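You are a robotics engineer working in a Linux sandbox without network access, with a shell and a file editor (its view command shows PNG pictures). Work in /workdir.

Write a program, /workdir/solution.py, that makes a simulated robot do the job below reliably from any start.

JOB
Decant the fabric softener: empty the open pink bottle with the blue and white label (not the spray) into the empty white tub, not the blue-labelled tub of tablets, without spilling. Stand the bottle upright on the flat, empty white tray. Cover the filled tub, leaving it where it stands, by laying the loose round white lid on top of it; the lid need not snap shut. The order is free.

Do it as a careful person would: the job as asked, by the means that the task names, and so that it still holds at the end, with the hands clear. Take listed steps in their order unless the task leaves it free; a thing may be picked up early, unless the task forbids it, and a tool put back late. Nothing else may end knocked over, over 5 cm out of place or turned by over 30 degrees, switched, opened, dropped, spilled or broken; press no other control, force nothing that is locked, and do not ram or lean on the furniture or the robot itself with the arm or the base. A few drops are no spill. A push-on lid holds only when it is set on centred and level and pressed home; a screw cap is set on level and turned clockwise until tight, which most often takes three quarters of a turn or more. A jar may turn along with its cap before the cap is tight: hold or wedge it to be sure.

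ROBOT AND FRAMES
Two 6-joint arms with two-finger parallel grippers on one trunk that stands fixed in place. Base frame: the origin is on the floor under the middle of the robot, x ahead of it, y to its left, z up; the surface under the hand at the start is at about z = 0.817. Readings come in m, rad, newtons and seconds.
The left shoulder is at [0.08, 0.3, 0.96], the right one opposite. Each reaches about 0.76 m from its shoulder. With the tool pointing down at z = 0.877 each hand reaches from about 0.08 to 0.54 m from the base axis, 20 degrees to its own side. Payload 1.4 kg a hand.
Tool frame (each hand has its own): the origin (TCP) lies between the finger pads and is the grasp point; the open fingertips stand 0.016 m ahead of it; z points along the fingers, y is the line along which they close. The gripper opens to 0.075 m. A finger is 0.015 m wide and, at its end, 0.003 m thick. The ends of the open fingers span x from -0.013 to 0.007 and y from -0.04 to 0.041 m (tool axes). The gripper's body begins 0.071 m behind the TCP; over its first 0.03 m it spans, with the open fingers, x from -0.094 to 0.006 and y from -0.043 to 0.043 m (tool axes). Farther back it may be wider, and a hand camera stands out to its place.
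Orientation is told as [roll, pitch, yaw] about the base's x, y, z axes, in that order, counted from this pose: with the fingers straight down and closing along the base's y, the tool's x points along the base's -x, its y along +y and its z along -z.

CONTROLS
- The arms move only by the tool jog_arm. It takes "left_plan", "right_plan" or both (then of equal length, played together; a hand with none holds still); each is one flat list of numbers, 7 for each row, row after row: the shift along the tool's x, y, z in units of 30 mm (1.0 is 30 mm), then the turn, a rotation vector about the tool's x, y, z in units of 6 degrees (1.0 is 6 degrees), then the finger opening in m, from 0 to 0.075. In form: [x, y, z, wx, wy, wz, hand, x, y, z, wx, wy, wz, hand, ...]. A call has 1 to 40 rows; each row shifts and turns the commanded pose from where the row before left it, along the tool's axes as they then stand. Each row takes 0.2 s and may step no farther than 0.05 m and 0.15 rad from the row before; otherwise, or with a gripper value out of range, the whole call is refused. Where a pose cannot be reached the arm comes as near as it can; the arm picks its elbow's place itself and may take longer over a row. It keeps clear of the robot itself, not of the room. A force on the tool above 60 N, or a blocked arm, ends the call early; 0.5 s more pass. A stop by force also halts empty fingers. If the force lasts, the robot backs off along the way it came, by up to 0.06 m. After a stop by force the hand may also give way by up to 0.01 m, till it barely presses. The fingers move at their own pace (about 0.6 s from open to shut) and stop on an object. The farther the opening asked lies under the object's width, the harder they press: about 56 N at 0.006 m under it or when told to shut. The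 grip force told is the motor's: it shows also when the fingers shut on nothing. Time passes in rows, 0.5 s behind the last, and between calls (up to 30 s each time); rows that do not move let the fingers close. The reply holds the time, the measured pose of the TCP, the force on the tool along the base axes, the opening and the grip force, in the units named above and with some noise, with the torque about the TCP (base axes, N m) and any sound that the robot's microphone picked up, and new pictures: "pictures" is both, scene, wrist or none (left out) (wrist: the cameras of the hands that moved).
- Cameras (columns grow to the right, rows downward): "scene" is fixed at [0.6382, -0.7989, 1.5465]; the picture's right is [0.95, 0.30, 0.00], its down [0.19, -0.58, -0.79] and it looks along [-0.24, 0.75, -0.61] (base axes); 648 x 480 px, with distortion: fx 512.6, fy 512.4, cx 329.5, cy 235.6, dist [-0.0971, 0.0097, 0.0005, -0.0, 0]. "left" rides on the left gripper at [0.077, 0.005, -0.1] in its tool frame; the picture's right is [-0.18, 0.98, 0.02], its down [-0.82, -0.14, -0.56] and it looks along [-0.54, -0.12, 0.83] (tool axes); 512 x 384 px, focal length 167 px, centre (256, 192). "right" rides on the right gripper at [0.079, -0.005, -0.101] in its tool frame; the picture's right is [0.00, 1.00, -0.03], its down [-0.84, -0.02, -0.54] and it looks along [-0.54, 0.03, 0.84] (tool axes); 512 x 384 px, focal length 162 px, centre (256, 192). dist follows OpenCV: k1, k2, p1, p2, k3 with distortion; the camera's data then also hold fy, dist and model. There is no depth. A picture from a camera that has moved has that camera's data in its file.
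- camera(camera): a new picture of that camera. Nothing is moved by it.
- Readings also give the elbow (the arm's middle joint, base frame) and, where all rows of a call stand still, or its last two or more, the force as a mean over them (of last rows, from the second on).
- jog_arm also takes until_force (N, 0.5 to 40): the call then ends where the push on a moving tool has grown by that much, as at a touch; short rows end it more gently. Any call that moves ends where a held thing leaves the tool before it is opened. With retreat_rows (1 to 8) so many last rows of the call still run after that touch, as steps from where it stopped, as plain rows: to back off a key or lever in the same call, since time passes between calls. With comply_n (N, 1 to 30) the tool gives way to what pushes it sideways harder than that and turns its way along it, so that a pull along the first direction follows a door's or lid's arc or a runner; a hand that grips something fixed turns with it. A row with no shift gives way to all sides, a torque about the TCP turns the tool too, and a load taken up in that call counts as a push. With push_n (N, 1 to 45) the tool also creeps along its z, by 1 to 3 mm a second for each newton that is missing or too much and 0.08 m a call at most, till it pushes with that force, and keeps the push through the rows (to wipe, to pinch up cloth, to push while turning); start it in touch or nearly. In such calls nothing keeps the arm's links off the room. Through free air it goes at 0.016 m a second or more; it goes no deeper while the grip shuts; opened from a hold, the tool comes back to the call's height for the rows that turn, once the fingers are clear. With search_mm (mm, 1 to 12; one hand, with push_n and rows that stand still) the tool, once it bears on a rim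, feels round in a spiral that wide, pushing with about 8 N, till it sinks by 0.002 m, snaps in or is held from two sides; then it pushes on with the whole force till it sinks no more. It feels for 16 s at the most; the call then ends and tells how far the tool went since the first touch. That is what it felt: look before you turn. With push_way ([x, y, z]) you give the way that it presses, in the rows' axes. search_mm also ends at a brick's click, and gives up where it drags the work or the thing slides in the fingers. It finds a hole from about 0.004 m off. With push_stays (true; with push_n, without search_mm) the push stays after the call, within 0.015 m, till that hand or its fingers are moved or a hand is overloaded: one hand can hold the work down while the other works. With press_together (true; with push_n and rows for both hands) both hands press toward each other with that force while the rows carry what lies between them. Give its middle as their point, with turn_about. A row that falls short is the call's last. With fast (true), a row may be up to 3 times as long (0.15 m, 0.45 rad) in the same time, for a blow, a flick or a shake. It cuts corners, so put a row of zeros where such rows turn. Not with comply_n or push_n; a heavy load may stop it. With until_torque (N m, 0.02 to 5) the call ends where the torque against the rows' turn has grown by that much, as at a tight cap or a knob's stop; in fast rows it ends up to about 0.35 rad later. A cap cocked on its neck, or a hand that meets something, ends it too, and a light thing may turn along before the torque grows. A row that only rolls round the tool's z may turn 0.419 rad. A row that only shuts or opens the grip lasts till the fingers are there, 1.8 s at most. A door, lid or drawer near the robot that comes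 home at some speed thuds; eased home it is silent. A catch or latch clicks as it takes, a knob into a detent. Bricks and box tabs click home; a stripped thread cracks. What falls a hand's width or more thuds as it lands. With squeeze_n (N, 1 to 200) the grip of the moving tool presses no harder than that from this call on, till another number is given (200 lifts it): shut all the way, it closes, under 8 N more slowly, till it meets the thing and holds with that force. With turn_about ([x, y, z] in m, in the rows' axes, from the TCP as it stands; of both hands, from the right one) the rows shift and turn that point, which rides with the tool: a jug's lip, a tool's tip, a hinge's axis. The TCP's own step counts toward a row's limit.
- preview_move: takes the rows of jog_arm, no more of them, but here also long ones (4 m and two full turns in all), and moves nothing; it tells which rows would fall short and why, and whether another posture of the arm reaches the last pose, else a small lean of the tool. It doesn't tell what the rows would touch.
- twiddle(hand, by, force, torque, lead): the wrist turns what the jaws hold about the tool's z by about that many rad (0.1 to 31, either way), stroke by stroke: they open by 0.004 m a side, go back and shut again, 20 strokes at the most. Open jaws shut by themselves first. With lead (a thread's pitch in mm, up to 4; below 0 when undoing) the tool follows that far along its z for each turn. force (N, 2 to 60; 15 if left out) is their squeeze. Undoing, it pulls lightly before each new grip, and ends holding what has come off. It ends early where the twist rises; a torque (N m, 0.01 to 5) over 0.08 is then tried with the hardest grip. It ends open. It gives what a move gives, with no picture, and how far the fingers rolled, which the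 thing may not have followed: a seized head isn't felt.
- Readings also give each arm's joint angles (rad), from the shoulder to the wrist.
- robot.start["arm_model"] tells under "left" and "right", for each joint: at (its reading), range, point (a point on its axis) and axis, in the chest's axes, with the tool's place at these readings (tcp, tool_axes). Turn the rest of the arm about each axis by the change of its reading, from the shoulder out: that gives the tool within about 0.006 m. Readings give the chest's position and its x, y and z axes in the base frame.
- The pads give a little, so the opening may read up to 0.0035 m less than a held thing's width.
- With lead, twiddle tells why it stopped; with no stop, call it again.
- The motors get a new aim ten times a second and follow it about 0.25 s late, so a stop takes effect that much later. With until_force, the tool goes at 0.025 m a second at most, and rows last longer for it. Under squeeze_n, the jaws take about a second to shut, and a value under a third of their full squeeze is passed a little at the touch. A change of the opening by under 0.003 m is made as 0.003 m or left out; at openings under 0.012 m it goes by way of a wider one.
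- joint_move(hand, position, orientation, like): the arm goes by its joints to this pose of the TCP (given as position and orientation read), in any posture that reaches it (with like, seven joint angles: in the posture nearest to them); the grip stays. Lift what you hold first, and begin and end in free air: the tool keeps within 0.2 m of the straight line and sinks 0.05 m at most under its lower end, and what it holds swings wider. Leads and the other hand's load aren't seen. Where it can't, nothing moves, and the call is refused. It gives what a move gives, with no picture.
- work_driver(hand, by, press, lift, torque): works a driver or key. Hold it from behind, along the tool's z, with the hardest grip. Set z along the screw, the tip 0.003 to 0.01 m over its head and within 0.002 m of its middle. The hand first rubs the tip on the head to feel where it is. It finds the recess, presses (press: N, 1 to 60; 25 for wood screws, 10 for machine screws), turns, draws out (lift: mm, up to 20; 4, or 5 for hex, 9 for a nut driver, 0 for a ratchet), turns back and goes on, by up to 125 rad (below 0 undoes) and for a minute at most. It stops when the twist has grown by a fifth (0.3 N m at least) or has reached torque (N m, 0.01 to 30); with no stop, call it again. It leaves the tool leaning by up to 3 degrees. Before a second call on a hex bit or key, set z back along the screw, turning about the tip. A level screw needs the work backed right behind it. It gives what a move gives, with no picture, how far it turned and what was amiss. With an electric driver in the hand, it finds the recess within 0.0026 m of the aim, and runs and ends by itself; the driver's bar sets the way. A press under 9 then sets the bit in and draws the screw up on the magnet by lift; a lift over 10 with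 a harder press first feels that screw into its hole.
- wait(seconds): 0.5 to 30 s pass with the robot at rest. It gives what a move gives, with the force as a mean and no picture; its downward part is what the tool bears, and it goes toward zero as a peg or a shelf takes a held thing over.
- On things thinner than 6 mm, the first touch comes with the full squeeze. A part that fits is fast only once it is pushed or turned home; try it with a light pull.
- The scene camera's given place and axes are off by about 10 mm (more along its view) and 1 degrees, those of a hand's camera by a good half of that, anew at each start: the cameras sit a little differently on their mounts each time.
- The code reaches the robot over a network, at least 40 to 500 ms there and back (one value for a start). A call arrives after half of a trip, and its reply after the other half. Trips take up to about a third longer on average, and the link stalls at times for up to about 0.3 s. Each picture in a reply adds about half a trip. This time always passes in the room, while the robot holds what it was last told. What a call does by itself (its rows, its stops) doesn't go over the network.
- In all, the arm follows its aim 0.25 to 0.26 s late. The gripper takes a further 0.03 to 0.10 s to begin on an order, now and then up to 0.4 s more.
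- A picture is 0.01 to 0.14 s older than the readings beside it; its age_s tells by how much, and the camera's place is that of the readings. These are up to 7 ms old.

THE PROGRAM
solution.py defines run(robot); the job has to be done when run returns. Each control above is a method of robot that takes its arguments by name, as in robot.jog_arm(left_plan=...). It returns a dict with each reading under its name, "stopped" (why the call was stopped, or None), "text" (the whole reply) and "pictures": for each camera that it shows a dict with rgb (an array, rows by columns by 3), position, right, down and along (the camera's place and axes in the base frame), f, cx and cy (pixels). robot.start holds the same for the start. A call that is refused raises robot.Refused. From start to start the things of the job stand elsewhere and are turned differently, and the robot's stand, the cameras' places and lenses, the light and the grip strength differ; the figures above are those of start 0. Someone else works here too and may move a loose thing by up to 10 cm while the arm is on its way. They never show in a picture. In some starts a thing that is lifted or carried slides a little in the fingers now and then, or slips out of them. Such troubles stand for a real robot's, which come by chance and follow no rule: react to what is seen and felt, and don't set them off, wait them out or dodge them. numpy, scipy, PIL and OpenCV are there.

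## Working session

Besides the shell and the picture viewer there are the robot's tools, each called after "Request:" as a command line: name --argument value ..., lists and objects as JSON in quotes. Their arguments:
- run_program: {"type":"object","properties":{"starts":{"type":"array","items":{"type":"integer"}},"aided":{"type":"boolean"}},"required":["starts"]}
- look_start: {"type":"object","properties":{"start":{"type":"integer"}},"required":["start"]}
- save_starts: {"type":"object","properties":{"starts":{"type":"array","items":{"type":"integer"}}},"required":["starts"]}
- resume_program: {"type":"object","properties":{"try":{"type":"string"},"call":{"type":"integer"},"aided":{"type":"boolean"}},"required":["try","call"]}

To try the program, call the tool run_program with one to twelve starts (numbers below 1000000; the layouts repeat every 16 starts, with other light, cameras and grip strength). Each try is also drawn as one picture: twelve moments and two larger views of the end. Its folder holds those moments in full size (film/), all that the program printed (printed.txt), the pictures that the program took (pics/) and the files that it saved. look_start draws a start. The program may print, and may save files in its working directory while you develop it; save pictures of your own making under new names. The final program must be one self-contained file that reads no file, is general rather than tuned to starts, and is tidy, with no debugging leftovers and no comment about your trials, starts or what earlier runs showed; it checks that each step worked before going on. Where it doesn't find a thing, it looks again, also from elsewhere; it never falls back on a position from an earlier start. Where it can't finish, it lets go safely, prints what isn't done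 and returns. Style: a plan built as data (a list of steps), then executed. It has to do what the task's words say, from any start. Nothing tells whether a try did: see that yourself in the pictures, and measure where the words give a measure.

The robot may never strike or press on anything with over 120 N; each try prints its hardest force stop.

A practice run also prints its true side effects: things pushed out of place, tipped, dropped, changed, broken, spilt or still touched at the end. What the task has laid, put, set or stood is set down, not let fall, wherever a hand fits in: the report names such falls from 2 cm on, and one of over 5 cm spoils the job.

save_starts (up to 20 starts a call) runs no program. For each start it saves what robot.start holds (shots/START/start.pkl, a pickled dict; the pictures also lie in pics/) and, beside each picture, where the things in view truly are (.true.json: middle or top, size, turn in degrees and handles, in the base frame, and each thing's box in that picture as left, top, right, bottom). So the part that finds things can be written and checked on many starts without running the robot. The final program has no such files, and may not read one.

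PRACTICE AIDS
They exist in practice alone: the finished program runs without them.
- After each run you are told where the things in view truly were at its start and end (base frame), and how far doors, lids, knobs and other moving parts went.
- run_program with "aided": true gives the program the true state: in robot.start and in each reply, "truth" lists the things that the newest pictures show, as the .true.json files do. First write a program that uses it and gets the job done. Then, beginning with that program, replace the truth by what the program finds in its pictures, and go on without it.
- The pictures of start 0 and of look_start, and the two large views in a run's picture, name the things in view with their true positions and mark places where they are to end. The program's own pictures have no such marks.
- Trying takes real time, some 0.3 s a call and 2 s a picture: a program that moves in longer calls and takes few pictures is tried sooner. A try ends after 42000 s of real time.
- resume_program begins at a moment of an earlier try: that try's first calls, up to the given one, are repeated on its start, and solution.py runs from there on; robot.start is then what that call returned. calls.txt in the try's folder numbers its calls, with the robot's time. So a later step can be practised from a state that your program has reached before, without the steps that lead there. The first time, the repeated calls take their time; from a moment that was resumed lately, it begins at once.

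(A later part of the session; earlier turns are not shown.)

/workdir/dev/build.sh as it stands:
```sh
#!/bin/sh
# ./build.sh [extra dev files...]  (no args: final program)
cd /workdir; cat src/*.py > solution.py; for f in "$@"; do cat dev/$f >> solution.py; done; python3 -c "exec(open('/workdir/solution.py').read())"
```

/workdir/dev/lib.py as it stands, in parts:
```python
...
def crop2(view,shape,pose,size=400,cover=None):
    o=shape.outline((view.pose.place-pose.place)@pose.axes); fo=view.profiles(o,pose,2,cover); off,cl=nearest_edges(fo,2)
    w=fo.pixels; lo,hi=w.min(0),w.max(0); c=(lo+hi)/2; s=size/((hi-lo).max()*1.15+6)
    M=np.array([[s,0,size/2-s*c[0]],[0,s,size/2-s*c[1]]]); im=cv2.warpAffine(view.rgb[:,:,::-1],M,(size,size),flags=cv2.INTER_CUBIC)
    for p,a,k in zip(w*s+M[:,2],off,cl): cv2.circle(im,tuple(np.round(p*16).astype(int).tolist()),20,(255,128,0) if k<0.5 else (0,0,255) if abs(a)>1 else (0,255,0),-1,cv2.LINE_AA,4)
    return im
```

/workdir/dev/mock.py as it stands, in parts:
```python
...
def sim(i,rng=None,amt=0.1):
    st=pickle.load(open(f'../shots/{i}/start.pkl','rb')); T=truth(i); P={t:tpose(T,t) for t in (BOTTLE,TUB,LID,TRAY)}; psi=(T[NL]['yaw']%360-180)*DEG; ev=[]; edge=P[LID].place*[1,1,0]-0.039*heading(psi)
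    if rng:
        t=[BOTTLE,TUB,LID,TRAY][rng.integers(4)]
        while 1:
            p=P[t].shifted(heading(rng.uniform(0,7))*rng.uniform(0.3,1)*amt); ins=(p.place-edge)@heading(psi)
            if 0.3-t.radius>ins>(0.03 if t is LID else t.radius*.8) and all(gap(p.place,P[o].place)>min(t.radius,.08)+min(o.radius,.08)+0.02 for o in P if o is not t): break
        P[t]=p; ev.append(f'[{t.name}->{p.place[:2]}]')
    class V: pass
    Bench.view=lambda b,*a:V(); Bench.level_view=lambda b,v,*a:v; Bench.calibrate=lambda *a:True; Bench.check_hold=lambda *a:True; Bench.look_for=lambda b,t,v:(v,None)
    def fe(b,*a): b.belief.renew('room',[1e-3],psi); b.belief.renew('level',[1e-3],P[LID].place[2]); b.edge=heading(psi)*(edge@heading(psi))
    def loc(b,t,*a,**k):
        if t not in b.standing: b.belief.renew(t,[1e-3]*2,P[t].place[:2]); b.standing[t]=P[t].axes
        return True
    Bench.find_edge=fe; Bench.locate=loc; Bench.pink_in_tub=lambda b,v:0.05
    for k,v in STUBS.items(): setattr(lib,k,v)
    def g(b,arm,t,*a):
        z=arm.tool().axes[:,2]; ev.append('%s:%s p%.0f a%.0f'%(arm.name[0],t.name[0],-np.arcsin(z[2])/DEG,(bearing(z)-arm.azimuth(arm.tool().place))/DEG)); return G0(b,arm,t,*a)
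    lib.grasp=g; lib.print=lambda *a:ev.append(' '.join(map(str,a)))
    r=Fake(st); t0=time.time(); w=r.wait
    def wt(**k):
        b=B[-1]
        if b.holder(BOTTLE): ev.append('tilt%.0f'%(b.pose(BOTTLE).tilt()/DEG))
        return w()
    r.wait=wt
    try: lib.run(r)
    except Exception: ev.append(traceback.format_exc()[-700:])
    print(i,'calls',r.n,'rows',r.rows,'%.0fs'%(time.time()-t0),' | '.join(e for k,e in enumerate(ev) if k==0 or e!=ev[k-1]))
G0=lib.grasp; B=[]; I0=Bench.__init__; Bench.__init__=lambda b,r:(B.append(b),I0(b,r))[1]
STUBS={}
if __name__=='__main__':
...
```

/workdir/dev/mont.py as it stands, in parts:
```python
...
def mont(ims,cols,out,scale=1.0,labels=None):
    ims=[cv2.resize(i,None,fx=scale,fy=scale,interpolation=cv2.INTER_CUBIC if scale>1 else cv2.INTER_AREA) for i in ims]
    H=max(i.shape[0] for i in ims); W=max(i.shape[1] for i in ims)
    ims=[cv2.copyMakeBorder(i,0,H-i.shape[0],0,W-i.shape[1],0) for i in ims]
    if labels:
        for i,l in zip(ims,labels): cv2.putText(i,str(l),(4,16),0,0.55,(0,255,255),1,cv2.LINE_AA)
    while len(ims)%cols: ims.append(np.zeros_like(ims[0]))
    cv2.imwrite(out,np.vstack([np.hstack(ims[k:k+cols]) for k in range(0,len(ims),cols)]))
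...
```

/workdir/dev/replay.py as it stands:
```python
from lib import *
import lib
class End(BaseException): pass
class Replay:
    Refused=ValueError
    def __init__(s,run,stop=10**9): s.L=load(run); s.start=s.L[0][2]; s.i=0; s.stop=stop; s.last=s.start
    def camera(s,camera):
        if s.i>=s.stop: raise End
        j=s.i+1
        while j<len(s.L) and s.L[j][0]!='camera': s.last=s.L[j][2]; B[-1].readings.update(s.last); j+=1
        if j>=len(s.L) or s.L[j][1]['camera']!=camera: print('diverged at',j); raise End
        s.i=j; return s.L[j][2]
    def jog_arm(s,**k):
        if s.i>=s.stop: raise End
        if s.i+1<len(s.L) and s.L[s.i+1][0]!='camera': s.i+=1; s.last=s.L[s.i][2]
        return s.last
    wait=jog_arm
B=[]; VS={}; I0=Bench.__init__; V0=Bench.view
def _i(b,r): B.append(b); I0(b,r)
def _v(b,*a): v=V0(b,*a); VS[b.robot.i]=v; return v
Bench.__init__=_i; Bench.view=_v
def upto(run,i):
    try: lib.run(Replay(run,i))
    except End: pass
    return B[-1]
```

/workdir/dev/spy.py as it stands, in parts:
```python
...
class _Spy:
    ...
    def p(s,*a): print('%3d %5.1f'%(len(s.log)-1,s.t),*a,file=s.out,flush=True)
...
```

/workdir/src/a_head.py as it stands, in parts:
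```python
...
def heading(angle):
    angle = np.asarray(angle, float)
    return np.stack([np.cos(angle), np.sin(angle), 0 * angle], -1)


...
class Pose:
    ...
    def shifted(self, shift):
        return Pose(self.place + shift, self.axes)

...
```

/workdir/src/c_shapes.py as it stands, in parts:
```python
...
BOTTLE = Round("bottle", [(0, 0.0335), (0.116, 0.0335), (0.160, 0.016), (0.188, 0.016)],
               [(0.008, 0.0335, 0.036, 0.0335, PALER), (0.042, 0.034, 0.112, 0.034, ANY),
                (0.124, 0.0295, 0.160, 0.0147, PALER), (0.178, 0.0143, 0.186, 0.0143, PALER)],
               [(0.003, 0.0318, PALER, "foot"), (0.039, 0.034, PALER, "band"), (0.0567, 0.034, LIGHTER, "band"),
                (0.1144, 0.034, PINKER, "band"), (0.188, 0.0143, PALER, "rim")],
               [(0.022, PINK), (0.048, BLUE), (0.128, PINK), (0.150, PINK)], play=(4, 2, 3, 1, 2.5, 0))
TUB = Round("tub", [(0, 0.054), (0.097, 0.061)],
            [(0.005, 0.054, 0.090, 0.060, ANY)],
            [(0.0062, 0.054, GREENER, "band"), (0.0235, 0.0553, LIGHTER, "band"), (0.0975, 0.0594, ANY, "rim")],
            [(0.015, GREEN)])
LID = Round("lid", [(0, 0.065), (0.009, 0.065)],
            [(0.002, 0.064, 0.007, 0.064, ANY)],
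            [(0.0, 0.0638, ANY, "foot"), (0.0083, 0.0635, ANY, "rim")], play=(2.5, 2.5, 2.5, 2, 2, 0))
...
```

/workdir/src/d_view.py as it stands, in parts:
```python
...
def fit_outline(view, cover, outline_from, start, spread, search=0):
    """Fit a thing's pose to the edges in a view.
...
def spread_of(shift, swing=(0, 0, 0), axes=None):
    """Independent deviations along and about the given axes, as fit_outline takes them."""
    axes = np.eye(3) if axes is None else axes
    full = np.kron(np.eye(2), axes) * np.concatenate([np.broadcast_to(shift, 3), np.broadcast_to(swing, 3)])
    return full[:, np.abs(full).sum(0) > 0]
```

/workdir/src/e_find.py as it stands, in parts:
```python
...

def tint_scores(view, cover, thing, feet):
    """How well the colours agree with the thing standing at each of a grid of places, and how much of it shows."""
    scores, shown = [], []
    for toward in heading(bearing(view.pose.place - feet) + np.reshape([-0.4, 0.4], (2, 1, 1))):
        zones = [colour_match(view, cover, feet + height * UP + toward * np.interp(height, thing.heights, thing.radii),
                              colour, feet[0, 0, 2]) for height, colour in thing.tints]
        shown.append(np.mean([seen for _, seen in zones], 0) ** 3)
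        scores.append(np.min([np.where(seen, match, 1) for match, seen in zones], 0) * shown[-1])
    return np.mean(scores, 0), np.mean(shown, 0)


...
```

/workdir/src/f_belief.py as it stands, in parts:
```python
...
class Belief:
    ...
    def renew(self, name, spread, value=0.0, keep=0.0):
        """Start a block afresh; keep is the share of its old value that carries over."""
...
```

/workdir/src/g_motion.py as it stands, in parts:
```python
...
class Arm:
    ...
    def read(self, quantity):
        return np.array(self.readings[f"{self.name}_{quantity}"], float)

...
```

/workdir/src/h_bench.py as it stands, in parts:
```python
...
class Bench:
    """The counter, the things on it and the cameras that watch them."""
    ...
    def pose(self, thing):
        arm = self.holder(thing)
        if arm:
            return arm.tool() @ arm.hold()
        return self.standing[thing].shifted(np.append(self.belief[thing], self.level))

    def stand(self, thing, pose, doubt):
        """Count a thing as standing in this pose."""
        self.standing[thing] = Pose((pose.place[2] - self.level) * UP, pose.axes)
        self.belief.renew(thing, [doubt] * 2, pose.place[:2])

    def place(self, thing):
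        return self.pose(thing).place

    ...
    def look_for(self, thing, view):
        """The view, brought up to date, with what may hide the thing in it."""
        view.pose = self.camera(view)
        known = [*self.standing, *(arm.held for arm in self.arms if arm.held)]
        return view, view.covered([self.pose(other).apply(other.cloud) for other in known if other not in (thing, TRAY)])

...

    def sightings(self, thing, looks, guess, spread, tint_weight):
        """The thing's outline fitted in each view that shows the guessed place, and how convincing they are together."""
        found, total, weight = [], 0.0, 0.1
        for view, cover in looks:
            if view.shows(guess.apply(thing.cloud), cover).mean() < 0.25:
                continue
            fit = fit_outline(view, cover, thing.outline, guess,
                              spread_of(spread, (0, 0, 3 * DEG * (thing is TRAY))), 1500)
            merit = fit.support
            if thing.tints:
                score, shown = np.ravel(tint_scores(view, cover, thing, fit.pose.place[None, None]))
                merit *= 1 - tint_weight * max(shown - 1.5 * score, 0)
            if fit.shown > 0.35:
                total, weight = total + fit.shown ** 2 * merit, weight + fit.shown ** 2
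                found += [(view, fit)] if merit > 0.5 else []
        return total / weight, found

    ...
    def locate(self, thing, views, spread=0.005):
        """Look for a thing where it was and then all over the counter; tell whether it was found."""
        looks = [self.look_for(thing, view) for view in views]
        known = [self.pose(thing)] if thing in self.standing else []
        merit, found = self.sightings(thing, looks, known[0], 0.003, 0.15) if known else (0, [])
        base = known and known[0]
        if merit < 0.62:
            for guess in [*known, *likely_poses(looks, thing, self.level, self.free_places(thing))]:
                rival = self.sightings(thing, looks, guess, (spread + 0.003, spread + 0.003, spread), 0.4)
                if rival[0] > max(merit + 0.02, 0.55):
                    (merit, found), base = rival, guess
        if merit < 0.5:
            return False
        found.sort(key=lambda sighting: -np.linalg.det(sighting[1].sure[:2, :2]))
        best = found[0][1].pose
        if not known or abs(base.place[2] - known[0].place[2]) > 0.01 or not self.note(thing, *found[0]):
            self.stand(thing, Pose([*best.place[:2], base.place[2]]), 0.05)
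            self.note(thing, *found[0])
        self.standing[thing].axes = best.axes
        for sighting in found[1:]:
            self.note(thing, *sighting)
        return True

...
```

```bash
cd /workdir/dev && python3 - <<'E'
s=open('mock.py').read()
s=s.replace("b.belief.renew(t,[1e-3]*2,P[t].place[:2]); b.standing[t]=P[t].axes","b.stand(t,P[t],1e-3)")
s=s.replace("except Exception: ev.append(traceback.format_exc()[-700:])","except Exception: print(traceback.format_exc()[-600:]); sys.exit()")
s=s.replace("STUBS={}","""S0=lib.slide_lid
def sl(b,shift): S0(b,shift); b.stand(LID,b.pose(LID).shifted(shift),1e-3); lib.print('slid')
STUBS={'slide_lid':sl}""")
s=s.replace("print(i,'calls',r.n,'rows',r.rows,'%.0fs'%(time.time()-t0),","print(i,'%.0fs'%(time.time()-t0),")
open('mock.py','w').write(s)
E
python3 mock.py $(seq 0 15) | cut -c1-250
```

```text
0 1s l:b p19 a-0 | tilt130 | r:l p10 a39 | Done.
1 1s l:b p14 a-0 | tilt124 | r:l p12 a38 | Done.
2 1s l:b p19 a-0 | tilt127 | r:l p10 a40 | Done.
3 1s l:b p19 a-0 | tilt130 | r:l p8 a40 | Done.
4 1s l:b p19 a-0 | tilt130 | r:l p8 a40 | Done.
5 1s r:b p19 a-0 | tilt130 | r:l p12 a36 | Done.
6 1s l:b p19 a-0 | tilt130 | r:l p10 a40 | Done.
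7 1s l:b p19 a0 | tilt130 | r:l p10 a40 | Done.
8 1s l:b p19 a0 | tilt130 | r:l p12 a37 | Done.
9 1s l:b p19 a-0 | tilt130 | r:l p10 a38 | Done.
10 1s r:b p19 a0 | tilt130 | l:b p19 a0 | r:l p10 a38 | Done.
11 1s l:b p14 a-0 | tilt127 | r:l p10 a38 | Done.
12 1s l:b p19 a-0 | tilt130 | r:l p12 a38 | Done.
13 1s l:b p14 a0 | tilt124 | r:l p10 a39 | Done.
14 1s l:b p14 a0 | tilt124 | r:l p10 a40 | Done.
15 1s l:b p19 a-0 | tilt130 | r:l p8 a39 | Done.
```

```bash
cd /workdir/dev && (python3 mock.py r 0 100 > ../v/m1.txt & python3 mock.py r 100 200 > ../v/m2.txt; wait); cat ../v/m1.txt ../v/m2.txt | grep -c Done; cat ../v/m1.txt ../v/m2.txt | grep -c slid; cat ../v/m1.txt ../v/m2.txt | grep -E "Setback|Not done|Error" | cut -c1-210 | head -20
```

```text
198
53
155: 11 0s [bottle->[0.75 0.03]] | Setback: the left hand cannot get round the bottle | Not done: take up the bottle; empty the bottle into the tub; stand the bottle on the tray; get at the lid's edge; take up 
186: 10 0s [bottle->[ 0.68 -0.13]] | Setback: the right hand cannot get round the bottle | Not done: take up the bottle; empty the bottle into the tub; stand the bottle on the tray; get at the lid's edge; take 
```

```bash
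cd /workdir && dev/build.sh spy.py && echo ok
```

```text
ok
```

Request:
run_program --starts '[10,23,4,5,6,8,9,11]' --aided true

```text
start 10: the program ran to its end; ended at 240 s after 181 calls; force stops 0; side effects: none; picture: runs/011_start10/film.png
truly, at the start (base frame, m): pink softener bottle middle [0.702, -0.044, 0.917], turned -87.0 degrees; soap paste tub middle [0.589, -0.207, 0.872], turned -170.0 degrees; enamel soap tray middle [0.659, 0.175, 0.831], turned -11.0 degrees; lid middle [0.494, -0.386, 0.828], turned 174.0 degrees; scrub brush middle [0.771, -0.307, 0.842], turned -72.0 degrees; tablet drawer middle [0.741, 0.458, 0.652], slid to 0.0 (shut 0.0, open 0.368); blue soap bar middle [0.802, -0.109, 0.838], turned -81.0 degrees
truly, at the end (base frame, m): pink softener bottle middle [0.651, 0.175, 0.921], turned -56.0 degrees; soap paste tub middle [0.588, -0.207, 0.872], turned -171.0 degrees; enamel soap tray middle [0.659, 0.175, 0.831], turned -11.0 degrees; lid middle [0.588, -0.207, 0.92], turned -161.0 degrees
truly, parts that move: tablet drawer slides from 0 (shut) to 368 (open) mm: 0 at the start, 0 to 0 on the way, 0 at the end; jaw of peg tray one turns from 0 (shut) to 17 (open) degrees: -0 at the start, -0 to -0 on the way, -0 at the end; jaw of peg tray two turns from 0 (shut) to 17 (open) degrees: -0 at the start, -0 to -0 on the way, -0 at the end; jaw of peg tray four turns from 0 (shut) to 17 (open) degrees: -0 at the start, -0 to -0 on the way, -0 at the end; jaw of peg tray six turns from 0 (shut) to 17 (open) degrees: -0 at the start, -0 to -0 on the way, -0 at the end; jaw of peg tray eight turns from 0 (shut) to 17 (open) degrees: -0 at the start, -0 to -0 on the way, -0 at the end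; jaw of peg tray three turns from 0 (shut) to 17 (open) degrees: -0 at the start, -0 to -0 on the way, -0 at the end; jaw of peg tray five turns from 0 (shut) to 17 (open) degrees: -0 at the start, -0 to -0 on the way, -0 at the end
Done.

start 23: the program ran to its end; ended at 200 s after 169 calls; force stops 0; side effects: none; picture: runs/011_start23/film.png
truly, at the start (base frame, m): pink softener bottle middle [0.509, 0.081, 0.908], turned -67.0 degrees; soap paste tub middle [0.573, -0.097, 0.862], turned 92.0 degrees; enamel soap tray middle [0.54, 0.242, 0.822], turned -161.0 degrees; lid middle [0.523, -0.269, 0.819], turned -176.0 degrees; jaw of peg tray one middle [0.753, 0.293, 0.823], turned to -0.0 degrees (shut 0.0, open 17.0); red clothes peg middle [0.763, 0.291, 0.823], turned -90.0 degrees; jaw of peg tray two middle [0.759, 0.203, 0.823], turned to -0.0 degrees (shut 0.0, open 17.0); beige clothes peg middle [0.768, 0.202, 0.823], turned -85.0 degrees; jaw of peg tray three middle [0.783, 0.295, 0.823], turned to -0.0 degrees (shut 0.0, open 17.0); green clothes peg middle [0.792, 0.294, 0.823], turned -87.0 degrees; jaw of peg tray four middle [0.789, 0.205, 0.823], turned to -0.0 degrees (shut 0.0, open 17.0); blue soap bar middle [0.736, 0.065, 0.829], turned -93.0 degrees; peg tray middle [0.805, 0.249, 0.831], turned -86.0 degrees; yellow clothes peg middle [0.798, 0.203, 0.823], turned -89.0 degrees; jaw of peg tray five middle [0.813, 0.297, 0.823], turned to -0.0 degrees (shut 0.0, open 17.0); red clothes peg middle [0.822, 0.296, 0.823], turned -84.0 degrees
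truly, at the end (base frame, m): pink softener bottle middle [0.539, 0.238, 0.912], turned -49.0 degrees; soap paste tub middle [0.57, -0.096, 0.862], turned 91.0 degrees; enamel soap tray middle [0.54, 0.242, 0.822], turned -161.0 degrees; lid middle [0.57, -0.096, 0.911], turned -161.0 degrees
truly, parts that move: jaw of peg tray one turns from 0 (shut) to 17 (open) degrees: -0 at the start, -0 to -0 on the way, -0 at the end; jaw of peg tray two turns from 0 (shut) to 17 (open) degrees: -0 at the start, -0 to -0 on the way, -0 at the end; jaw of peg tray three turns from 0 (shut) to 17 (open) degrees: -0 at the start, -0 to -0 on the way, -0 at the end; jaw of peg tray four turns from 0 (shut) to 17 (open) degrees: -0 at the start, -0 to -0 on the way, -0 at the end; jaw of peg tray five turns from 0 (shut) to 17 (open) degrees: -0 at the start, -0 to -0 on the way, -0 at the end; jaw of peg tray six turns from 0 (shut) to 17 (open) degrees: -0 at the start, -0 to -0 on the way, -0 at the end; jaw of peg tray eight turns from 0 (shut) to 17 (open) degrees: -0 at the start, -0 to -0 on the way, -0 at the end; right counter door turns from 0 (shut) to 105 (open) degrees: 0 at the start, 0 to 0 on the way, 0 at the end
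Done.

start 4: the program ran to its end; ended at 132 s after 89 calls; force stops 0; side effects: none; picture: runs/011_start4/film.png
truly, at the start (base frame, m): pink softener bottle middle [0.662, 0.149, 0.917], turned 107.0 degrees; soap paste tub middle [0.533, -0.047, 0.872], turned -165.0 degrees; enamel soap tray middle [0.538, 0.395, 0.831], turned -57.0 degrees; lid middle [0.525, -0.258, 0.828], turned -175.0 degrees; jaw of peg tray one middle [0.74, 0.31, 0.832], turned to -0.0 degrees (shut 0.0, open 17.0); red clothes peg middle [0.75, 0.309, 0.832], turned -87.0 degrees; jaw of peg tray two middle [0.748, 0.22, 0.832], turned to -0.0 degrees (shut 0.0, open 17.0); beige clothes peg middle [0.757, 0.22, 0.832], turned -82.0 degrees; jaw of peg tray three middle [0.771, 0.313, 0.832], turned to -0.0 degrees (shut 0.0, open 17.0); green clothes peg middle [0.78, 0.312, 0.832], turned -84.0 degrees; jaw of peg tray four middle [0.779, 0.223, 0.832], turned to -0.0 degrees (shut 0.0, open 17.0); yellow clothes peg middle [0.788, 0.222, 0.832], turned -86.0 degrees; peg tray middle [0.794, 0.268, 0.84], turned -85.0 degrees; jaw of peg tray five middle [0.801, 0.315, 0.832], turned to -0.0 degrees (shut 0.0, open 17.0); red clothes peg middle [0.81, 0.315, 0.832], turned -81.0 degrees; jaw of peg tray six middle [0.808, 0.226, 0.832], turned to -0.0 degrees (shut 0.0, open 17.0)
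truly, at the end (base frame, m): pink softener bottle middle [0.662, 0.149, 0.917], turned 107.0 degrees; soap paste tub middle [0.533, -0.047, 0.872], turned -165.0 degrees; enamel soap tray middle [0.538, 0.395, 0.831], turned -57.0 degrees; lid middle [0.525, -0.258, 0.828], turned -175.0 degrees
truly, parts that move: jaw of peg tray one turns from 0 (shut) to 17 (open) degrees: -0 at the start, -0 to -0 on the way, -0 at the end; jaw of peg tray two turns from 0 (shut) to 17 (open) degrees: -0 at the start, -0 to -0 on the way, -0 at the end; jaw of peg tray three turns from 0 (shut) to 17 (open) degrees: -0 at the start, -0 to -0 on the way, -0 at the end; jaw of peg tray four turns from 0 (shut) to 17 (open) degrees: -0 at the start, -0 to -0 on the way, -0 at the end; jaw of peg tray five turns from 0 (shut) to 17 (open) degrees: -0 at the start, -0 to -0 on the way, -0 at the end; jaw of peg tray six turns from 0 (shut) to 17 (open) degrees: -0 at the start, -0 to -0 on the way, -0 at the end; jaw of peg tray eight turns from 0 (shut) to 17 (open) degrees: -0 at the start, -0 to -0 on the way, -0 at the end
Setback: the bottle is not where it was
Setback: the bottle is not where it was
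Setback: the bottle is not where it was
Setback: the bottle is not where it was
Setback: the bottle is not where it was
Not done: take up the bottle; empty the bottle into the tub; stand the bottle on the tray; get at the lid's edge; take up the lid; lay the lid on the tub; centre the lid; bring the hands clear

start 5: the program ran to its end; ended at 227 s after 161 calls; force stops 0; side effects: none; picture: runs/011_start5/film.png
truly, at the start (base frame, m): pink softener bottle middle [0.57, 0.011, 0.915], turned -156.0 degrees; soap paste tub middle [0.595, -0.219, 0.87], turned 153.0 degrees; enamel soap tray middle [0.607, 0.207, 0.829], turned -20.0 degrees; lid middle [0.464, -0.379, 0.826], turned 176.0 degrees; scrub brush middle [0.744, -0.251, 0.84], turned -63.0 degrees; jaw of peg tray one middle [0.766, 0.149, 0.831], turned to -0.0 degrees (shut 0.0, open 17.0); red clothes peg middle [0.775, 0.146, 0.831], turned -97.0 degrees; tablet drawer middle [0.686, 0.472, 0.651], slid to 0.0 (shut 0.0, open 0.368); jaw of peg tray three middle [0.796, 0.147, 0.831], turned to -0.0 degrees (shut 0.0, open 17.0); jaw of peg tray two middle [0.759, 0.059, 0.831], turned to -0.0 degrees (shut 0.0, open 17.0); green clothes peg middle [0.805, 0.144, 0.831], turned -94.0 degrees; beige clothes peg middle [0.769, 0.056, 0.831], turned -92.0 degrees; blue soap bar middle [0.781, -0.082, 0.836], turned -101.0 degrees
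truly, at the end (base frame, m): pink softener bottle middle [0.584, 0.196, 0.919], turned -145.0 degrees; soap paste tub middle [0.595, -0.219, 0.87], turned 153.0 degrees; enamel soap tray middle [0.607, 0.207, 0.829], turned -20.0 degrees; lid middle [0.595, -0.22, 0.919], turned -163.0 degrees
truly, parts that move: jaw of peg tray one turns from 0 (shut) to 17 (open) degrees: -0 at the start, -0 to -0 on the way, -0 at the end; tablet drawer slides from 0 (shut) to 368 (open) mm: 0 at the start, 0 to 0 on the way, 0 at the end; jaw of peg tray three turns from 0 (shut) to 17 (open) degrees: -0 at the start, -0 to -0 on the way, -0 at the end; jaw of peg tray two turns from 0 (shut) to 17 (open) degrees: -0 at the start, -0 to -0 on the way, -0 at the end; jaw of peg tray four turns from 0 (shut) to 17 (open) degrees: -0 at the start, -0 to -0 on the way, -0 at the end; jaw of peg tray six turns from 0 (shut) to 17 (open) degrees: -0 at the start, -0 to -0 on the way, -0 at the end; dial scale pan slides from -2 (shut) to 26 (open) mm: 0 at the start, 0 to 0 on the way, 0 at the end; jaw of peg tray five turns from 0 (shut) to 17 (open) degrees: -0 at the start, -0 to -0 on the way, -0 at the end
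Done.

start 6: the program ran to its end; ended at 229 s after 159 calls; force stops 0; side effects: none; picture: runs/011_start6/film.png
truly, at the start (base frame, m): pink softener bottle middle [0.656, 0.155, 0.908], turned -89.0 degrees; soap paste tub middle [0.573, -0.022, 0.862], turned 163.0 degrees; enamel soap tray middle [0.552, 0.406, 0.822], turned -172.0 degrees; lid middle [0.515, -0.263, 0.818], turned -175.0 degrees; jaw of peg tray one middle [0.735, 0.304, 0.823], turned to -0.0 degrees (shut 0.0, open 17.0); red clothes peg middle [0.744, 0.303, 0.823], turned -89.0 degrees; jaw of peg tray two middle [0.742, 0.214, 0.823], turned to -0.0 degrees (shut 0.0, open 17.0); beige clothes peg middle [0.751, 0.213, 0.823], turned -84.0 degrees; jaw of peg tray three middle [0.764, 0.307, 0.823], turned to -0.0 degrees (shut 0.0, open 17.0); green clothes peg middle [0.774, 0.305, 0.823], turned -86.0 degrees; jaw of peg tray four middle [0.772, 0.217, 0.823], turned to -0.0 degrees (shut 0.0, open 17.0); peg tray middle [0.787, 0.261, 0.831], turned -85.0 degrees; yellow clothes peg middle [0.781, 0.215, 0.823], turned -88.0 degrees; jaw of peg tray five middle [0.794, 0.309, 0.823], turned to -0.0 degrees (shut 0.0, open 17.0); red clothes peg middle [0.804, 0.308, 0.823], turned -83.0 degrees; jaw of peg tray six middle [0.802, 0.219, 0.823], turned to -0.0 degrees (shut 0.0, open 17.0)
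truly, at the end (base frame, m): pink softener bottle middle [0.556, 0.404, 0.912], turned -63.0 degrees; soap paste tub middle [0.571, -0.022, 0.862], turned 163.0 degrees; enamel soap tray middle [0.552, 0.406, 0.822], turned -172.0 degrees; lid middle [0.571, -0.022, 0.911], turned -157.0 degrees
truly, parts that move: jaw of peg tray one turns from 0 (shut) to 17 (open) degrees: -0 at the start, -0 to -0 on the way, -0 at the end; jaw of peg tray two turns from 0 (shut) to 17 (open) degrees: -0 at the start, -0 to -0 on the way, -0 at the end; jaw of peg tray three turns from 0 (shut) to 17 (open) degrees: -0 at the start, -0 to -0 on the way, -0 at the end; jaw of peg tray four turns from 0 (shut) to 17 (open) degrees: -0 at the start, -0 to -0 on the way, -0 at the end; jaw of peg tray five turns from 0 (shut) to 17 (open) degrees: -0 at the start, -0 to -0 on the way, -0 at the end; jaw of peg tray six turns from 0 (shut) to 17 (open) degrees: -0 at the start, -0 to -0 on the way, -0 at the end; jaw of peg tray eight turns from 0 (shut) to 17 (open) degrees: -0 at the start, -0 to -0 on the way, -0 at the end; jaw of peg tray seven turns from 0 (shut) to 17 (open) degrees: -0 at the start, -0 to -0 on the way, -0 at the end
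Done.

start 8: the program ran to its end; ended at 214 s after 155 calls; force stops 0; side effects: none; picture: runs/011_start8/film.png
truly, at the start (base frame, m): pink softener bottle middle [0.495, 0.091, 0.923], turned 168.0 degrees; soap paste tub middle [0.516, -0.044, 0.878], turned 0.0 degrees; enamel soap tray middle [0.554, 0.287, 0.837], turned 137.0 degrees; lid middle [0.478, -0.287, 0.834], turned 176.0 degrees; jaw of peg tray one middle [0.777, 0.242, 0.838], turned to -0.0 degrees (shut 0.0, open 17.0); scrub brush middle [0.757, -0.158, 0.848], turned -141.0 degrees; red clothes peg middle [0.786, 0.239, 0.838], turned -96.0 degrees; jaw of peg tray two middle [0.771, 0.152, 0.838], turned to -0.0 degrees (shut 0.0, open 17.0); beige clothes peg middle [0.78, 0.15, 0.838], turned -91.0 degrees; jaw of peg tray three middle [0.806, 0.24, 0.838], turned to -0.0 degrees (shut 0.0, open 17.0); green clothes peg middle [0.815, 0.238, 0.838], turned -92.0 degrees; jaw of peg tray four middle [0.801, 0.15, 0.838], turned to -0.0 degrees (shut 0.0, open 17.0); wad of soap ends middle [0.779, -0.508, 0.851], turned -94.0 degrees; peg tray middle [0.822, 0.192, 0.846], turned -94.0 degrees; yellow clothes peg middle [0.81, 0.147, 0.838], turned -96.0 degrees
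truly, at the end (base frame, m): pink softener bottle middle [0.556, 0.285, 0.927], turned -168.0 degrees; soap paste tub middle [0.516, -0.044, 0.878], turned 0.0 degrees; enamel soap tray middle [0.554, 0.287, 0.837], turned 137.0 degrees; lid middle [0.516, -0.044, 0.926], turned -162.0 degrees
truly, parts that move: jaw of peg tray one turns from 0 (shut) to 17 (open) degrees: -0 at the start, -0 to -0 on the way, -0 at the end; jaw of peg tray two turns from 0 (shut) to 17 (open) degrees: -0 at the start, -0 to -0 on the way, -0 at the end; jaw of peg tray three turns from 0 (shut) to 17 (open) degrees: -0 at the start, -0 to -0 on the way, -0 at the end; jaw of peg tray four turns from 0 (shut) to 17 (open) degrees: -0 at the start, -0 to -0 on the way, -0 at the end; jaw of peg tray six turns from 0 (shut) to 17 (open) degrees: -0 at the start, -0 to -0 on the way, -0 at the end; jaw of peg tray five turns from 0 (shut) to 17 (open) degrees: -0 at the start, -0 to -0 on the way, -0 at the end; right counter door turns from 0 (shut) to 105 (open) degrees: 0 at the start, 0 to 0 on the way, 0 at the end
Done.

start 9: the program ran to its end; ended at 234 s after 157 calls; force stops 0; side effects: none; picture: runs/011_start9/film.png
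truly, at the start (base frame, m): pink softener bottle middle [0.546, 0.134, 0.914], turned 166.0 degrees; soap paste tub middle [0.563, -0.004, 0.869], turned -1.0 degrees; enamel soap tray middle [0.542, 0.263, 0.828], turned -180.0 degrees; lid middle [0.512, -0.272, 0.825], turned -178.0 degrees; jaw of peg tray one middle [0.757, 0.283, 0.829], turned to -0.0 degrees (shut 0.0, open 17.0); scrub brush middle [0.717, -0.11, 0.839], turned -52.0 degrees; jaw of peg tray two middle [0.76, 0.193, 0.829], turned to -0.0 degrees (shut 0.0, open 17.0); beige clothes peg middle [0.769, 0.192, 0.829], turned -86.0 degrees; jaw of peg tray four middle [0.792, 0.195, 0.829], turned to -0.0 degrees (shut 0.0, open 17.0); peg tray middle [0.809, 0.238, 0.838], turned -88.0 degrees; blue soap bar middle [0.745, 0.051, 0.835], turned -34.0 degrees
truly, at the end (base frame, m): pink softener bottle middle [0.546, 0.262, 0.918], turned -177.0 degrees; soap paste tub middle [0.563, -0.004, 0.869], turned -1.0 degrees; enamel soap tray middle [0.542, 0.263, 0.828], turned -180.0 degrees; lid middle [0.563, -0.004, 0.918], turned -157.0 degrees
truly, parts that move: jaw of peg tray one turns from 0 (shut) to 17 (open) degrees: -0 at the start, -0 to -0 on the way, -0 at the end; jaw of peg tray two turns from 0 (shut) to 17 (open) degrees: -0 at the start, -0 to -0 on the way, -0 at the end; jaw of peg tray four turns from 0 (shut) to 17 (open) degrees: -0 at the start, -0 to -0 on the way, -0 at the end; jaw of peg tray three turns from 0 (shut) to 17 (open) degrees: -0 at the start, -0 to -0 on the way, -0 at the end; jaw of peg tray six turns from 0 (shut) to 17 (open) degrees: -0 at the start, -0 to -0 on the way, -0 at the end; jaw of peg tray eight turns from 0 (shut) to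 17 (open) degrees: -0 at the start, -0 to -0 on the way, -0 at the end; jaw of peg tray five turns from 0 (shut) to 17 (open) degrees: -0 at the start, -0 to -0 on the way, -0 at the end; tablet drawer slides from 0 (shut) to 368 (open) mm: 0 at the start, 0 to 0 on the way, 0 at the end
Done.

start 11: the program ran to its end; ended at 230 s after 174 calls; force stops 0; side effects: none; picture: runs/011_start11/film.png
truly, at the start (base frame, m): pink softener bottle middle [0.703, 0.053, 0.923], turned -71.0 degrees; soap paste tub middle [0.596, -0.123, 0.877], turned -9.0 degrees; enamel soap tray middle [0.591, 0.259, 0.837], turned -116.0 degrees; lid middle [0.517, -0.278, 0.833], turned 178.0 degrees; jaw of peg tray one middle [0.799, 0.261, 0.838], turned to -0.0 degrees (shut 0.0, open 17.0); red clothes peg middle [0.809, 0.258, 0.838], turned -95.0 degrees; jaw of peg tray two middle [0.796, 0.17, 0.838], turned to -0.0 degrees (shut 0.0, open 17.0); beige clothes peg middle [0.806, 0.168, 0.838], turned -90.0 degrees; jaw of peg tray three middle [0.829, 0.26, 0.838], turned to -0.0 degrees (shut 0.0, open 17.0); green clothes peg middle [0.839, 0.257, 0.838], turned -92.0 degrees
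truly, at the end (base frame, m): pink softener bottle middle [0.593, 0.257, 0.927], turned -55.0 degrees; soap paste tub middle [0.596, -0.123, 0.877], turned -9.0 degrees; enamel soap tray middle [0.591, 0.259, 0.837], turned -116.0 degrees; lid middle [0.596, -0.123, 0.926], turned -177.0 degrees
truly, parts that move: jaw of peg tray one turns from 0 (shut) to 17 (open) degrees: -0 at the start, -0 to -0 on the way, -0 at the end; jaw of peg tray two turns from 0 (shut) to 17 (open) degrees: -0 at the start, -0 to -0 on the way, -0 at the end; jaw of peg tray three turns from 0 (shut) to 17 (open) degrees: -0 at the start, -0 to -0 on the way, -0 at the end; jaw of peg tray four turns from 0 (shut) to 17 (open) degrees: -0 at the start, -0 to -0 on the way, -0 at the end; jaw of peg tray six turns from 0 (shut) to 17 (open) degrees: -0 at the start, -0 to -0 on the way, -0 at the end; jaw of peg tray eight turns from 0 (shut) to 17 (open) degrees: -0 at the start, -0 to -0 on the way, -0 at the end; jaw of peg tray five turns from 0 (shut) to 17 (open) degrees: -0 at the start, -0 to -0 on the way, -0 at the end; right counter door turns from 0 (shut) to 105 (open) degrees: 0 at the start, 0 to 0 on the way, 0 at the end
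Done.
```

```bash
cd /workdir; head -30 runs/011_start4/trace.txt | cut -c1-170; grep -h -E "pink|SETBACK|!!" runs/011_start{10,23,5,6,8,9,11}/trace.txt | cut -c1-100 | paste - - - - 
```

```text
  0   0.0 >> prepare_cameras
 10  10.6 >> cameras_ready
 10  10.6 << cameras_ready True
 10  10.6 >> survey
 15  15.9 locate bottle True s0.76/1.0 l0.72/1.0 r0.76/1.0 [0.664 0.149 0.917] tilt 0.0 err [ 2.  0. -0.] ttilt 0
 15  15.9 locate tub True r0.74/1.0 l0.63/1.0 s0.76/1.0 [ 0.534 -0.048  0.871] tilt 0.0 err [ 1. -1. -1.] ttilt 0
 15  15.9 locate lid True r0.78/0.7 l0.82/0.7 s0.74/1.0 [ 0.527 -0.258  0.827] tilt 0.0 err [ 2. -0. -1.] ttilt 0
 15  15.9 locate tray True s0.97/1.0 l0.96/0.6 r0.95/0.9 [0.539 0.394 0.83 ] tilt 0.0 err [ 1. -1. -1.] ttilt 0
 15  15.9 >> all_found
 15  15.9 << all_found True
 15  15.9 >> take_bottle
 18  25.0 locate bottle True l0.67/1.0 [0.664 0.148 0.917] tilt 0.0 err [ 2. -1. -0.] ttilt 0
 19  27.4 settle left 1.8 w -0.3 room 1.00
 20  27.4 locate bottle True l0.67/1.0 [0.664 0.148 0.917] tilt 0.0 err [ 2. -1. -0.] ttilt 0
 22  30.9 settle left 0.2 w -1.3 room 1.06
 23  30.9 locate bottle False  [0.664 0.148 0.917] tilt 0.0 err [ 2. -1. -0.] ttilt 0
 23  30.9 SETBACK the bottle is not where it was
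 23  30.9 >> withdraw
 25  36.0 >> survey
 30  41.3 locate bottle True l0.72/1.0 s0.74/0.7 r0.75/0.9 [0.664 0.148 0.917] tilt 0.0 err [ 2. -1. -0.] ttilt 0
 30  41.3 locate tub True r0.73/1.0 l0.64/1.0 s0.77/1.0 [ 0.534 -0.048  0.871] tilt 0.0 err [ 1. -1. -1.] ttilt 0
 30  41.3 locate lid True r0.77/0.7 l0.81/0.6 s0.76/1.0 [ 0.526 -0.258  0.827] tilt 0.0 err [ 1. -0. -1.] ttilt 0
 30  41.3 locate tray True s0.95/1.0 l0.95/0.6 r0.96/0.9 [0.54  0.394 0.83 ] tilt 0.0 err [ 2. -1. -1.] ttilt 0
 30  41.3 >> take_bottle
 33  47.5 locate bottle True l0.67/1.0 [0.664 0.148 0.917] tilt 0.0 err [ 2. -1. -0.] ttilt 0
 34  49.9 settle left 1.0 w -0.8 room 0.99
 35  49.9 locate bottle True l0.65/1.0 [0.664 0.148 0.917] tilt 0.0 err [ 2. -1.  0.] ttilt 0
 37  53.3 settle left 1.1 w -0.4 room 1.08
 38  53.3 locate bottle False  [0.664 0.148 0.917] tilt 0.0 err [ 2. -1.  0.] ttilt 0
 38  53.3 SETBACK the bottle is not where it was
100 119.5 pink None 0.00 lightened 3.2	178 231.4 pink left 0.00 lightened 3.2	178 231.4 pink right 0.00 lightened 3.2	178 231.4 pink None 0.00 lightened 3.2
116 131.9 pink None 0.15 lightened 3.2	166 193.6 pink left 0.00 lightened 3.2	166 193.6 pink right 0.00 lightened 3.2	166 193.6 pink None 0.00 lightened 3.2
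101 131.4 pink None 0.02 lightened 2.8	158 217.5 pink left 0.00 lightened 2.8	158 217.5 pink right 0.00 lightened 2.8	158 217.5 pink None 0.00 lightened 2.8
104 141.2 pink None 0.01 lightened 2.4	156 220.3 pink left 0.00 lightened 2.4	156 220.3 pink right 0.00 lightened 2.4	156 220.3 pink None 0.00 lightened 2.4
 98 128.3 pink None 0.29 lightened 2.7	152 206.2 pink left 0.00 lightened 2.7	152 206.2 pink right 0.00 lightened 2.7	152 206.2 pink None 0.00 lightened 2.7
106 150.1 pink None 0.33 lightened 3.8	154 225.6 pink left 0.00 lightened 3.8	154 225.6 pink right 0.00 lightened 3.8	154 225.6 pink None 0.00 lightened 3.8
115 145.3 pink None 0.35 lightened 3.2	171 222.1 pink left 0.00 lightened 3.2	171 222.1 pink right 0.00 lightened 3.2	171 222.1 pink None 0.00 lightened 3.2
```

```bash
cd /workdir/dev && cat > t12.py <<'E'
from replay import *
ims=[]
for run,i in (('011_start4',20),('011_start4',23),('011_start23',22)):
    b=upto(run,i); v=VS[max(VS)] if i not in VS else VS[i]; view,cover=b.look_for(BOTTLE,v)
    fit=fit_outline(view,cover,BOTTLE.outline,b.pose(BOTTLE),spread_of(0.003),1500); print(fit.support,fit.shown,(fit.pose.place-b.place(BOTTLE))*1000,np.ravel(tint_scores(view,cover,BOTTLE,fit.pose.place[None,None])))
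    ims.append(crop2(view,BOTTLE,fit.pose,450,cover)); VS.clear()
mont(ims,3,'../v/m.png')
E
python3 t12.py
```

```text
0.663436974819003 1.0 [-0.74 -0.78  0.35] [0.82 1.  ]
Setback: the bottle is not where it was
0.6198741638751009 0.7956204379562044 [-0.4  -1.    0.52] [0. 1.]
0.6902531668296594 0.8905109489051095 [-0.16 -0.04  0.05] [0.04 0.71]
```

View /workdir/v/m.png

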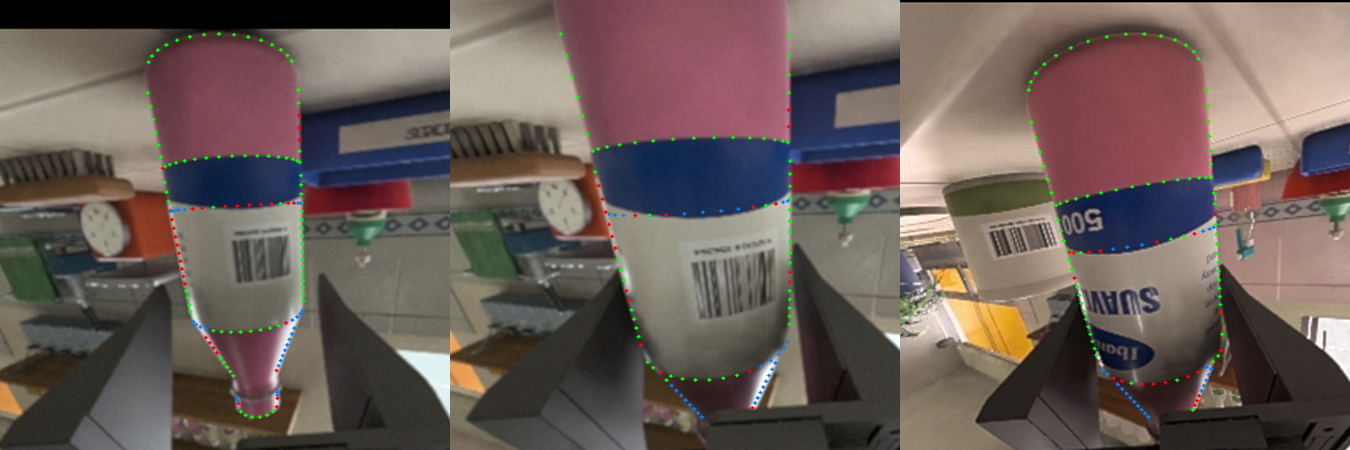

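```bash
cd /workdir && cat > dev/ed.py <<'E'
def sub(f,a,b,n=1):
    f='/workdir/src/'+f; s=open(f).read(); assert s.count(a)>=1,(f,a); assert n!=1 or s.count(a)==1,(f,a,s.count(a)); open(f,'w').write(s.replace(a,b))
def block(f,a,b,new):
    f='/workdir/src/'+f; s=open(f).read(); i=s.index(a); j=s.index(b,i+1) if b else len(s); open(f,'w').write(s[:i]+new+s[j:])
E
cd dev && python3 - <<'E'
from ed import *
sub('e_find.py','def tint_scores(view, cover, thing, feet):','def tint_scores(view, cover, thing, feet, combine=np.min):')
sub('e_find.py','scores.append(np.min([np.where(seen, match, 1)','scores.append(combine([np.where(seen, match, 1)')
sub('h_bench.py','guess, spread, tint_weight):','guess, spread, combine):')
sub('h_bench.py','fit.pose.place[None, None]))\n                merit *= 1 - tint_weight *','fit.pose.place[None, None], combine))\n                merit *= 1 - 0.4 *')
sub('h_bench.py','known[0], 0.003, 0.15)','known[0], 0.003, np.mean)')
sub('h_bench.py','spread), 0.4)','spread), np.min)')
E
cat > t14.py <<'E'
from replay import *
R={}; rng=np.random.default_rng(0); L0=Bench.locate
def loc(b,t,vs,*a):
    if t in b.standing and (t is not TUB or rng.random()<0.4):
        looks=[b.look_for(t,v) for v in vs]; p=b.pose(t); key=(t.name+('^' if p.place[2]>b.level+0.02 else ''),len(vs))
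        R.setdefault(key,[[],[]])[0].append(b.sightings(t,looks,p,0.003,np.mean)[0])
        for k in range(3): R[key][1].append(b.sightings(t,looks,p.shifted(heading(rng.uniform(0,7))*rng.uniform(0.03,0.1)),0.003,np.mean)[0])
    return L0(b,t,vs,*a)
Bench.locate=loc
for r in sys.argv[1:]: upto(r,10**9)
for k,(a,c) in sorted(R.items()): print(k,len(a),'true',np.sort(a)[:4],'false',np.sort(c)[-4:])
E
time python3 t14.py 011_start{10,23,5,6,8,9,11,4} | grep -v Done
```

```text
Setback: the bottle is not where it was
Setback: the bottle is not where it was
diverged at 56
('bottle', 1) 33 true [0.49 0.5  0.51 0.56] false [0.34 0.36 0.37 0.38]
('bottle', 3) 9 true [0.68 0.7  0.7  0.71] false [0.26 0.31 0.32 0.4 ]
('lid', 2) 14 true [0.62 0.67 0.67 0.68] false [0.34 0.42 0.59 0.6 ]
('lid', 3) 2 true [0.72 0.73] false [0.21 0.32 0.4  0.54]
('lid^', 3) 7 true [0.51 0.55 0.58 0.62] false [0.3  0.3  0.31 0.34]
('tray', 3) 16 true [0.78 0.79 0.8  0.82] false [0.61 0.63 0.67 0.71]
('tub', 2) 33 true [0.59 0.59 0.6  0.6 ] false [0.47 0.52 0.54 0.57]
('tub', 3) 6 true [0.61 0.66 0.7  0.7 ] false [0.18 0.19 0.2  0.22]
real	2m28.800s
user	3m51.975s
sys	0m3.738s
```

```bash
cd /workdir/dev && cat > t12.py <<'E'
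from replay import *
ims=[]
for run in ('011_start8','011_start9','011_start5','011_start6'):
    b=upto(run,10**9)
    for i in sorted(VS)[-3:]:
        view,cover=b.look_for(LID,VS[i]); cover=view.cover
        fit=fit_outline(view,cover,LID.outline,b.pose(LID),spread_of(0.003),1500); print('%.2f %.2f'%(fit.support,fit.shown),(fit.pose.place-b.place(LID))*1000,end=' | ')
        ims.append(crop2(view,LID,fit.pose,260,cover))
    VS.clear(); print((b.place(LID)-b.place(TUB))*1000)
mont(ims,6,'../v/m.png')
E
python3 t12.py | grep -v Done
```

```text
0.71 1.00 [-3.34  0.03  0.27] | 0.71 1.00 [-0.02 -0.48 -0.71] | 0.70 1.00 [ 1.15  0.11 -0.11] | [ 0.51  1.2  94.  ]
0.72 1.00 [-2.34 -0.36 -0.04] | 0.64 1.00 [-0.22 -0.5  -0.33] | 0.70 1.00 [1.3  0.75 0.95] | [ 0.27  1.18 94.  ]
0.66 1.00 [-2.33  0.51  2.04] | 0.61 0.69 [ 0.13 -0.96 -0.88] | 0.50 1.00 [-0.1   0.56 -2.78] | [ 0.72  0.84 94.  ]
0.79 1.00 [-3.26 -0.52  0.61] | 0.63 1.00 [-0.42 -0.66 -0.54] | 0.55 1.00 [ 1.03  1.79 -1.02] | [-0.2   1.53 94.  ]
```

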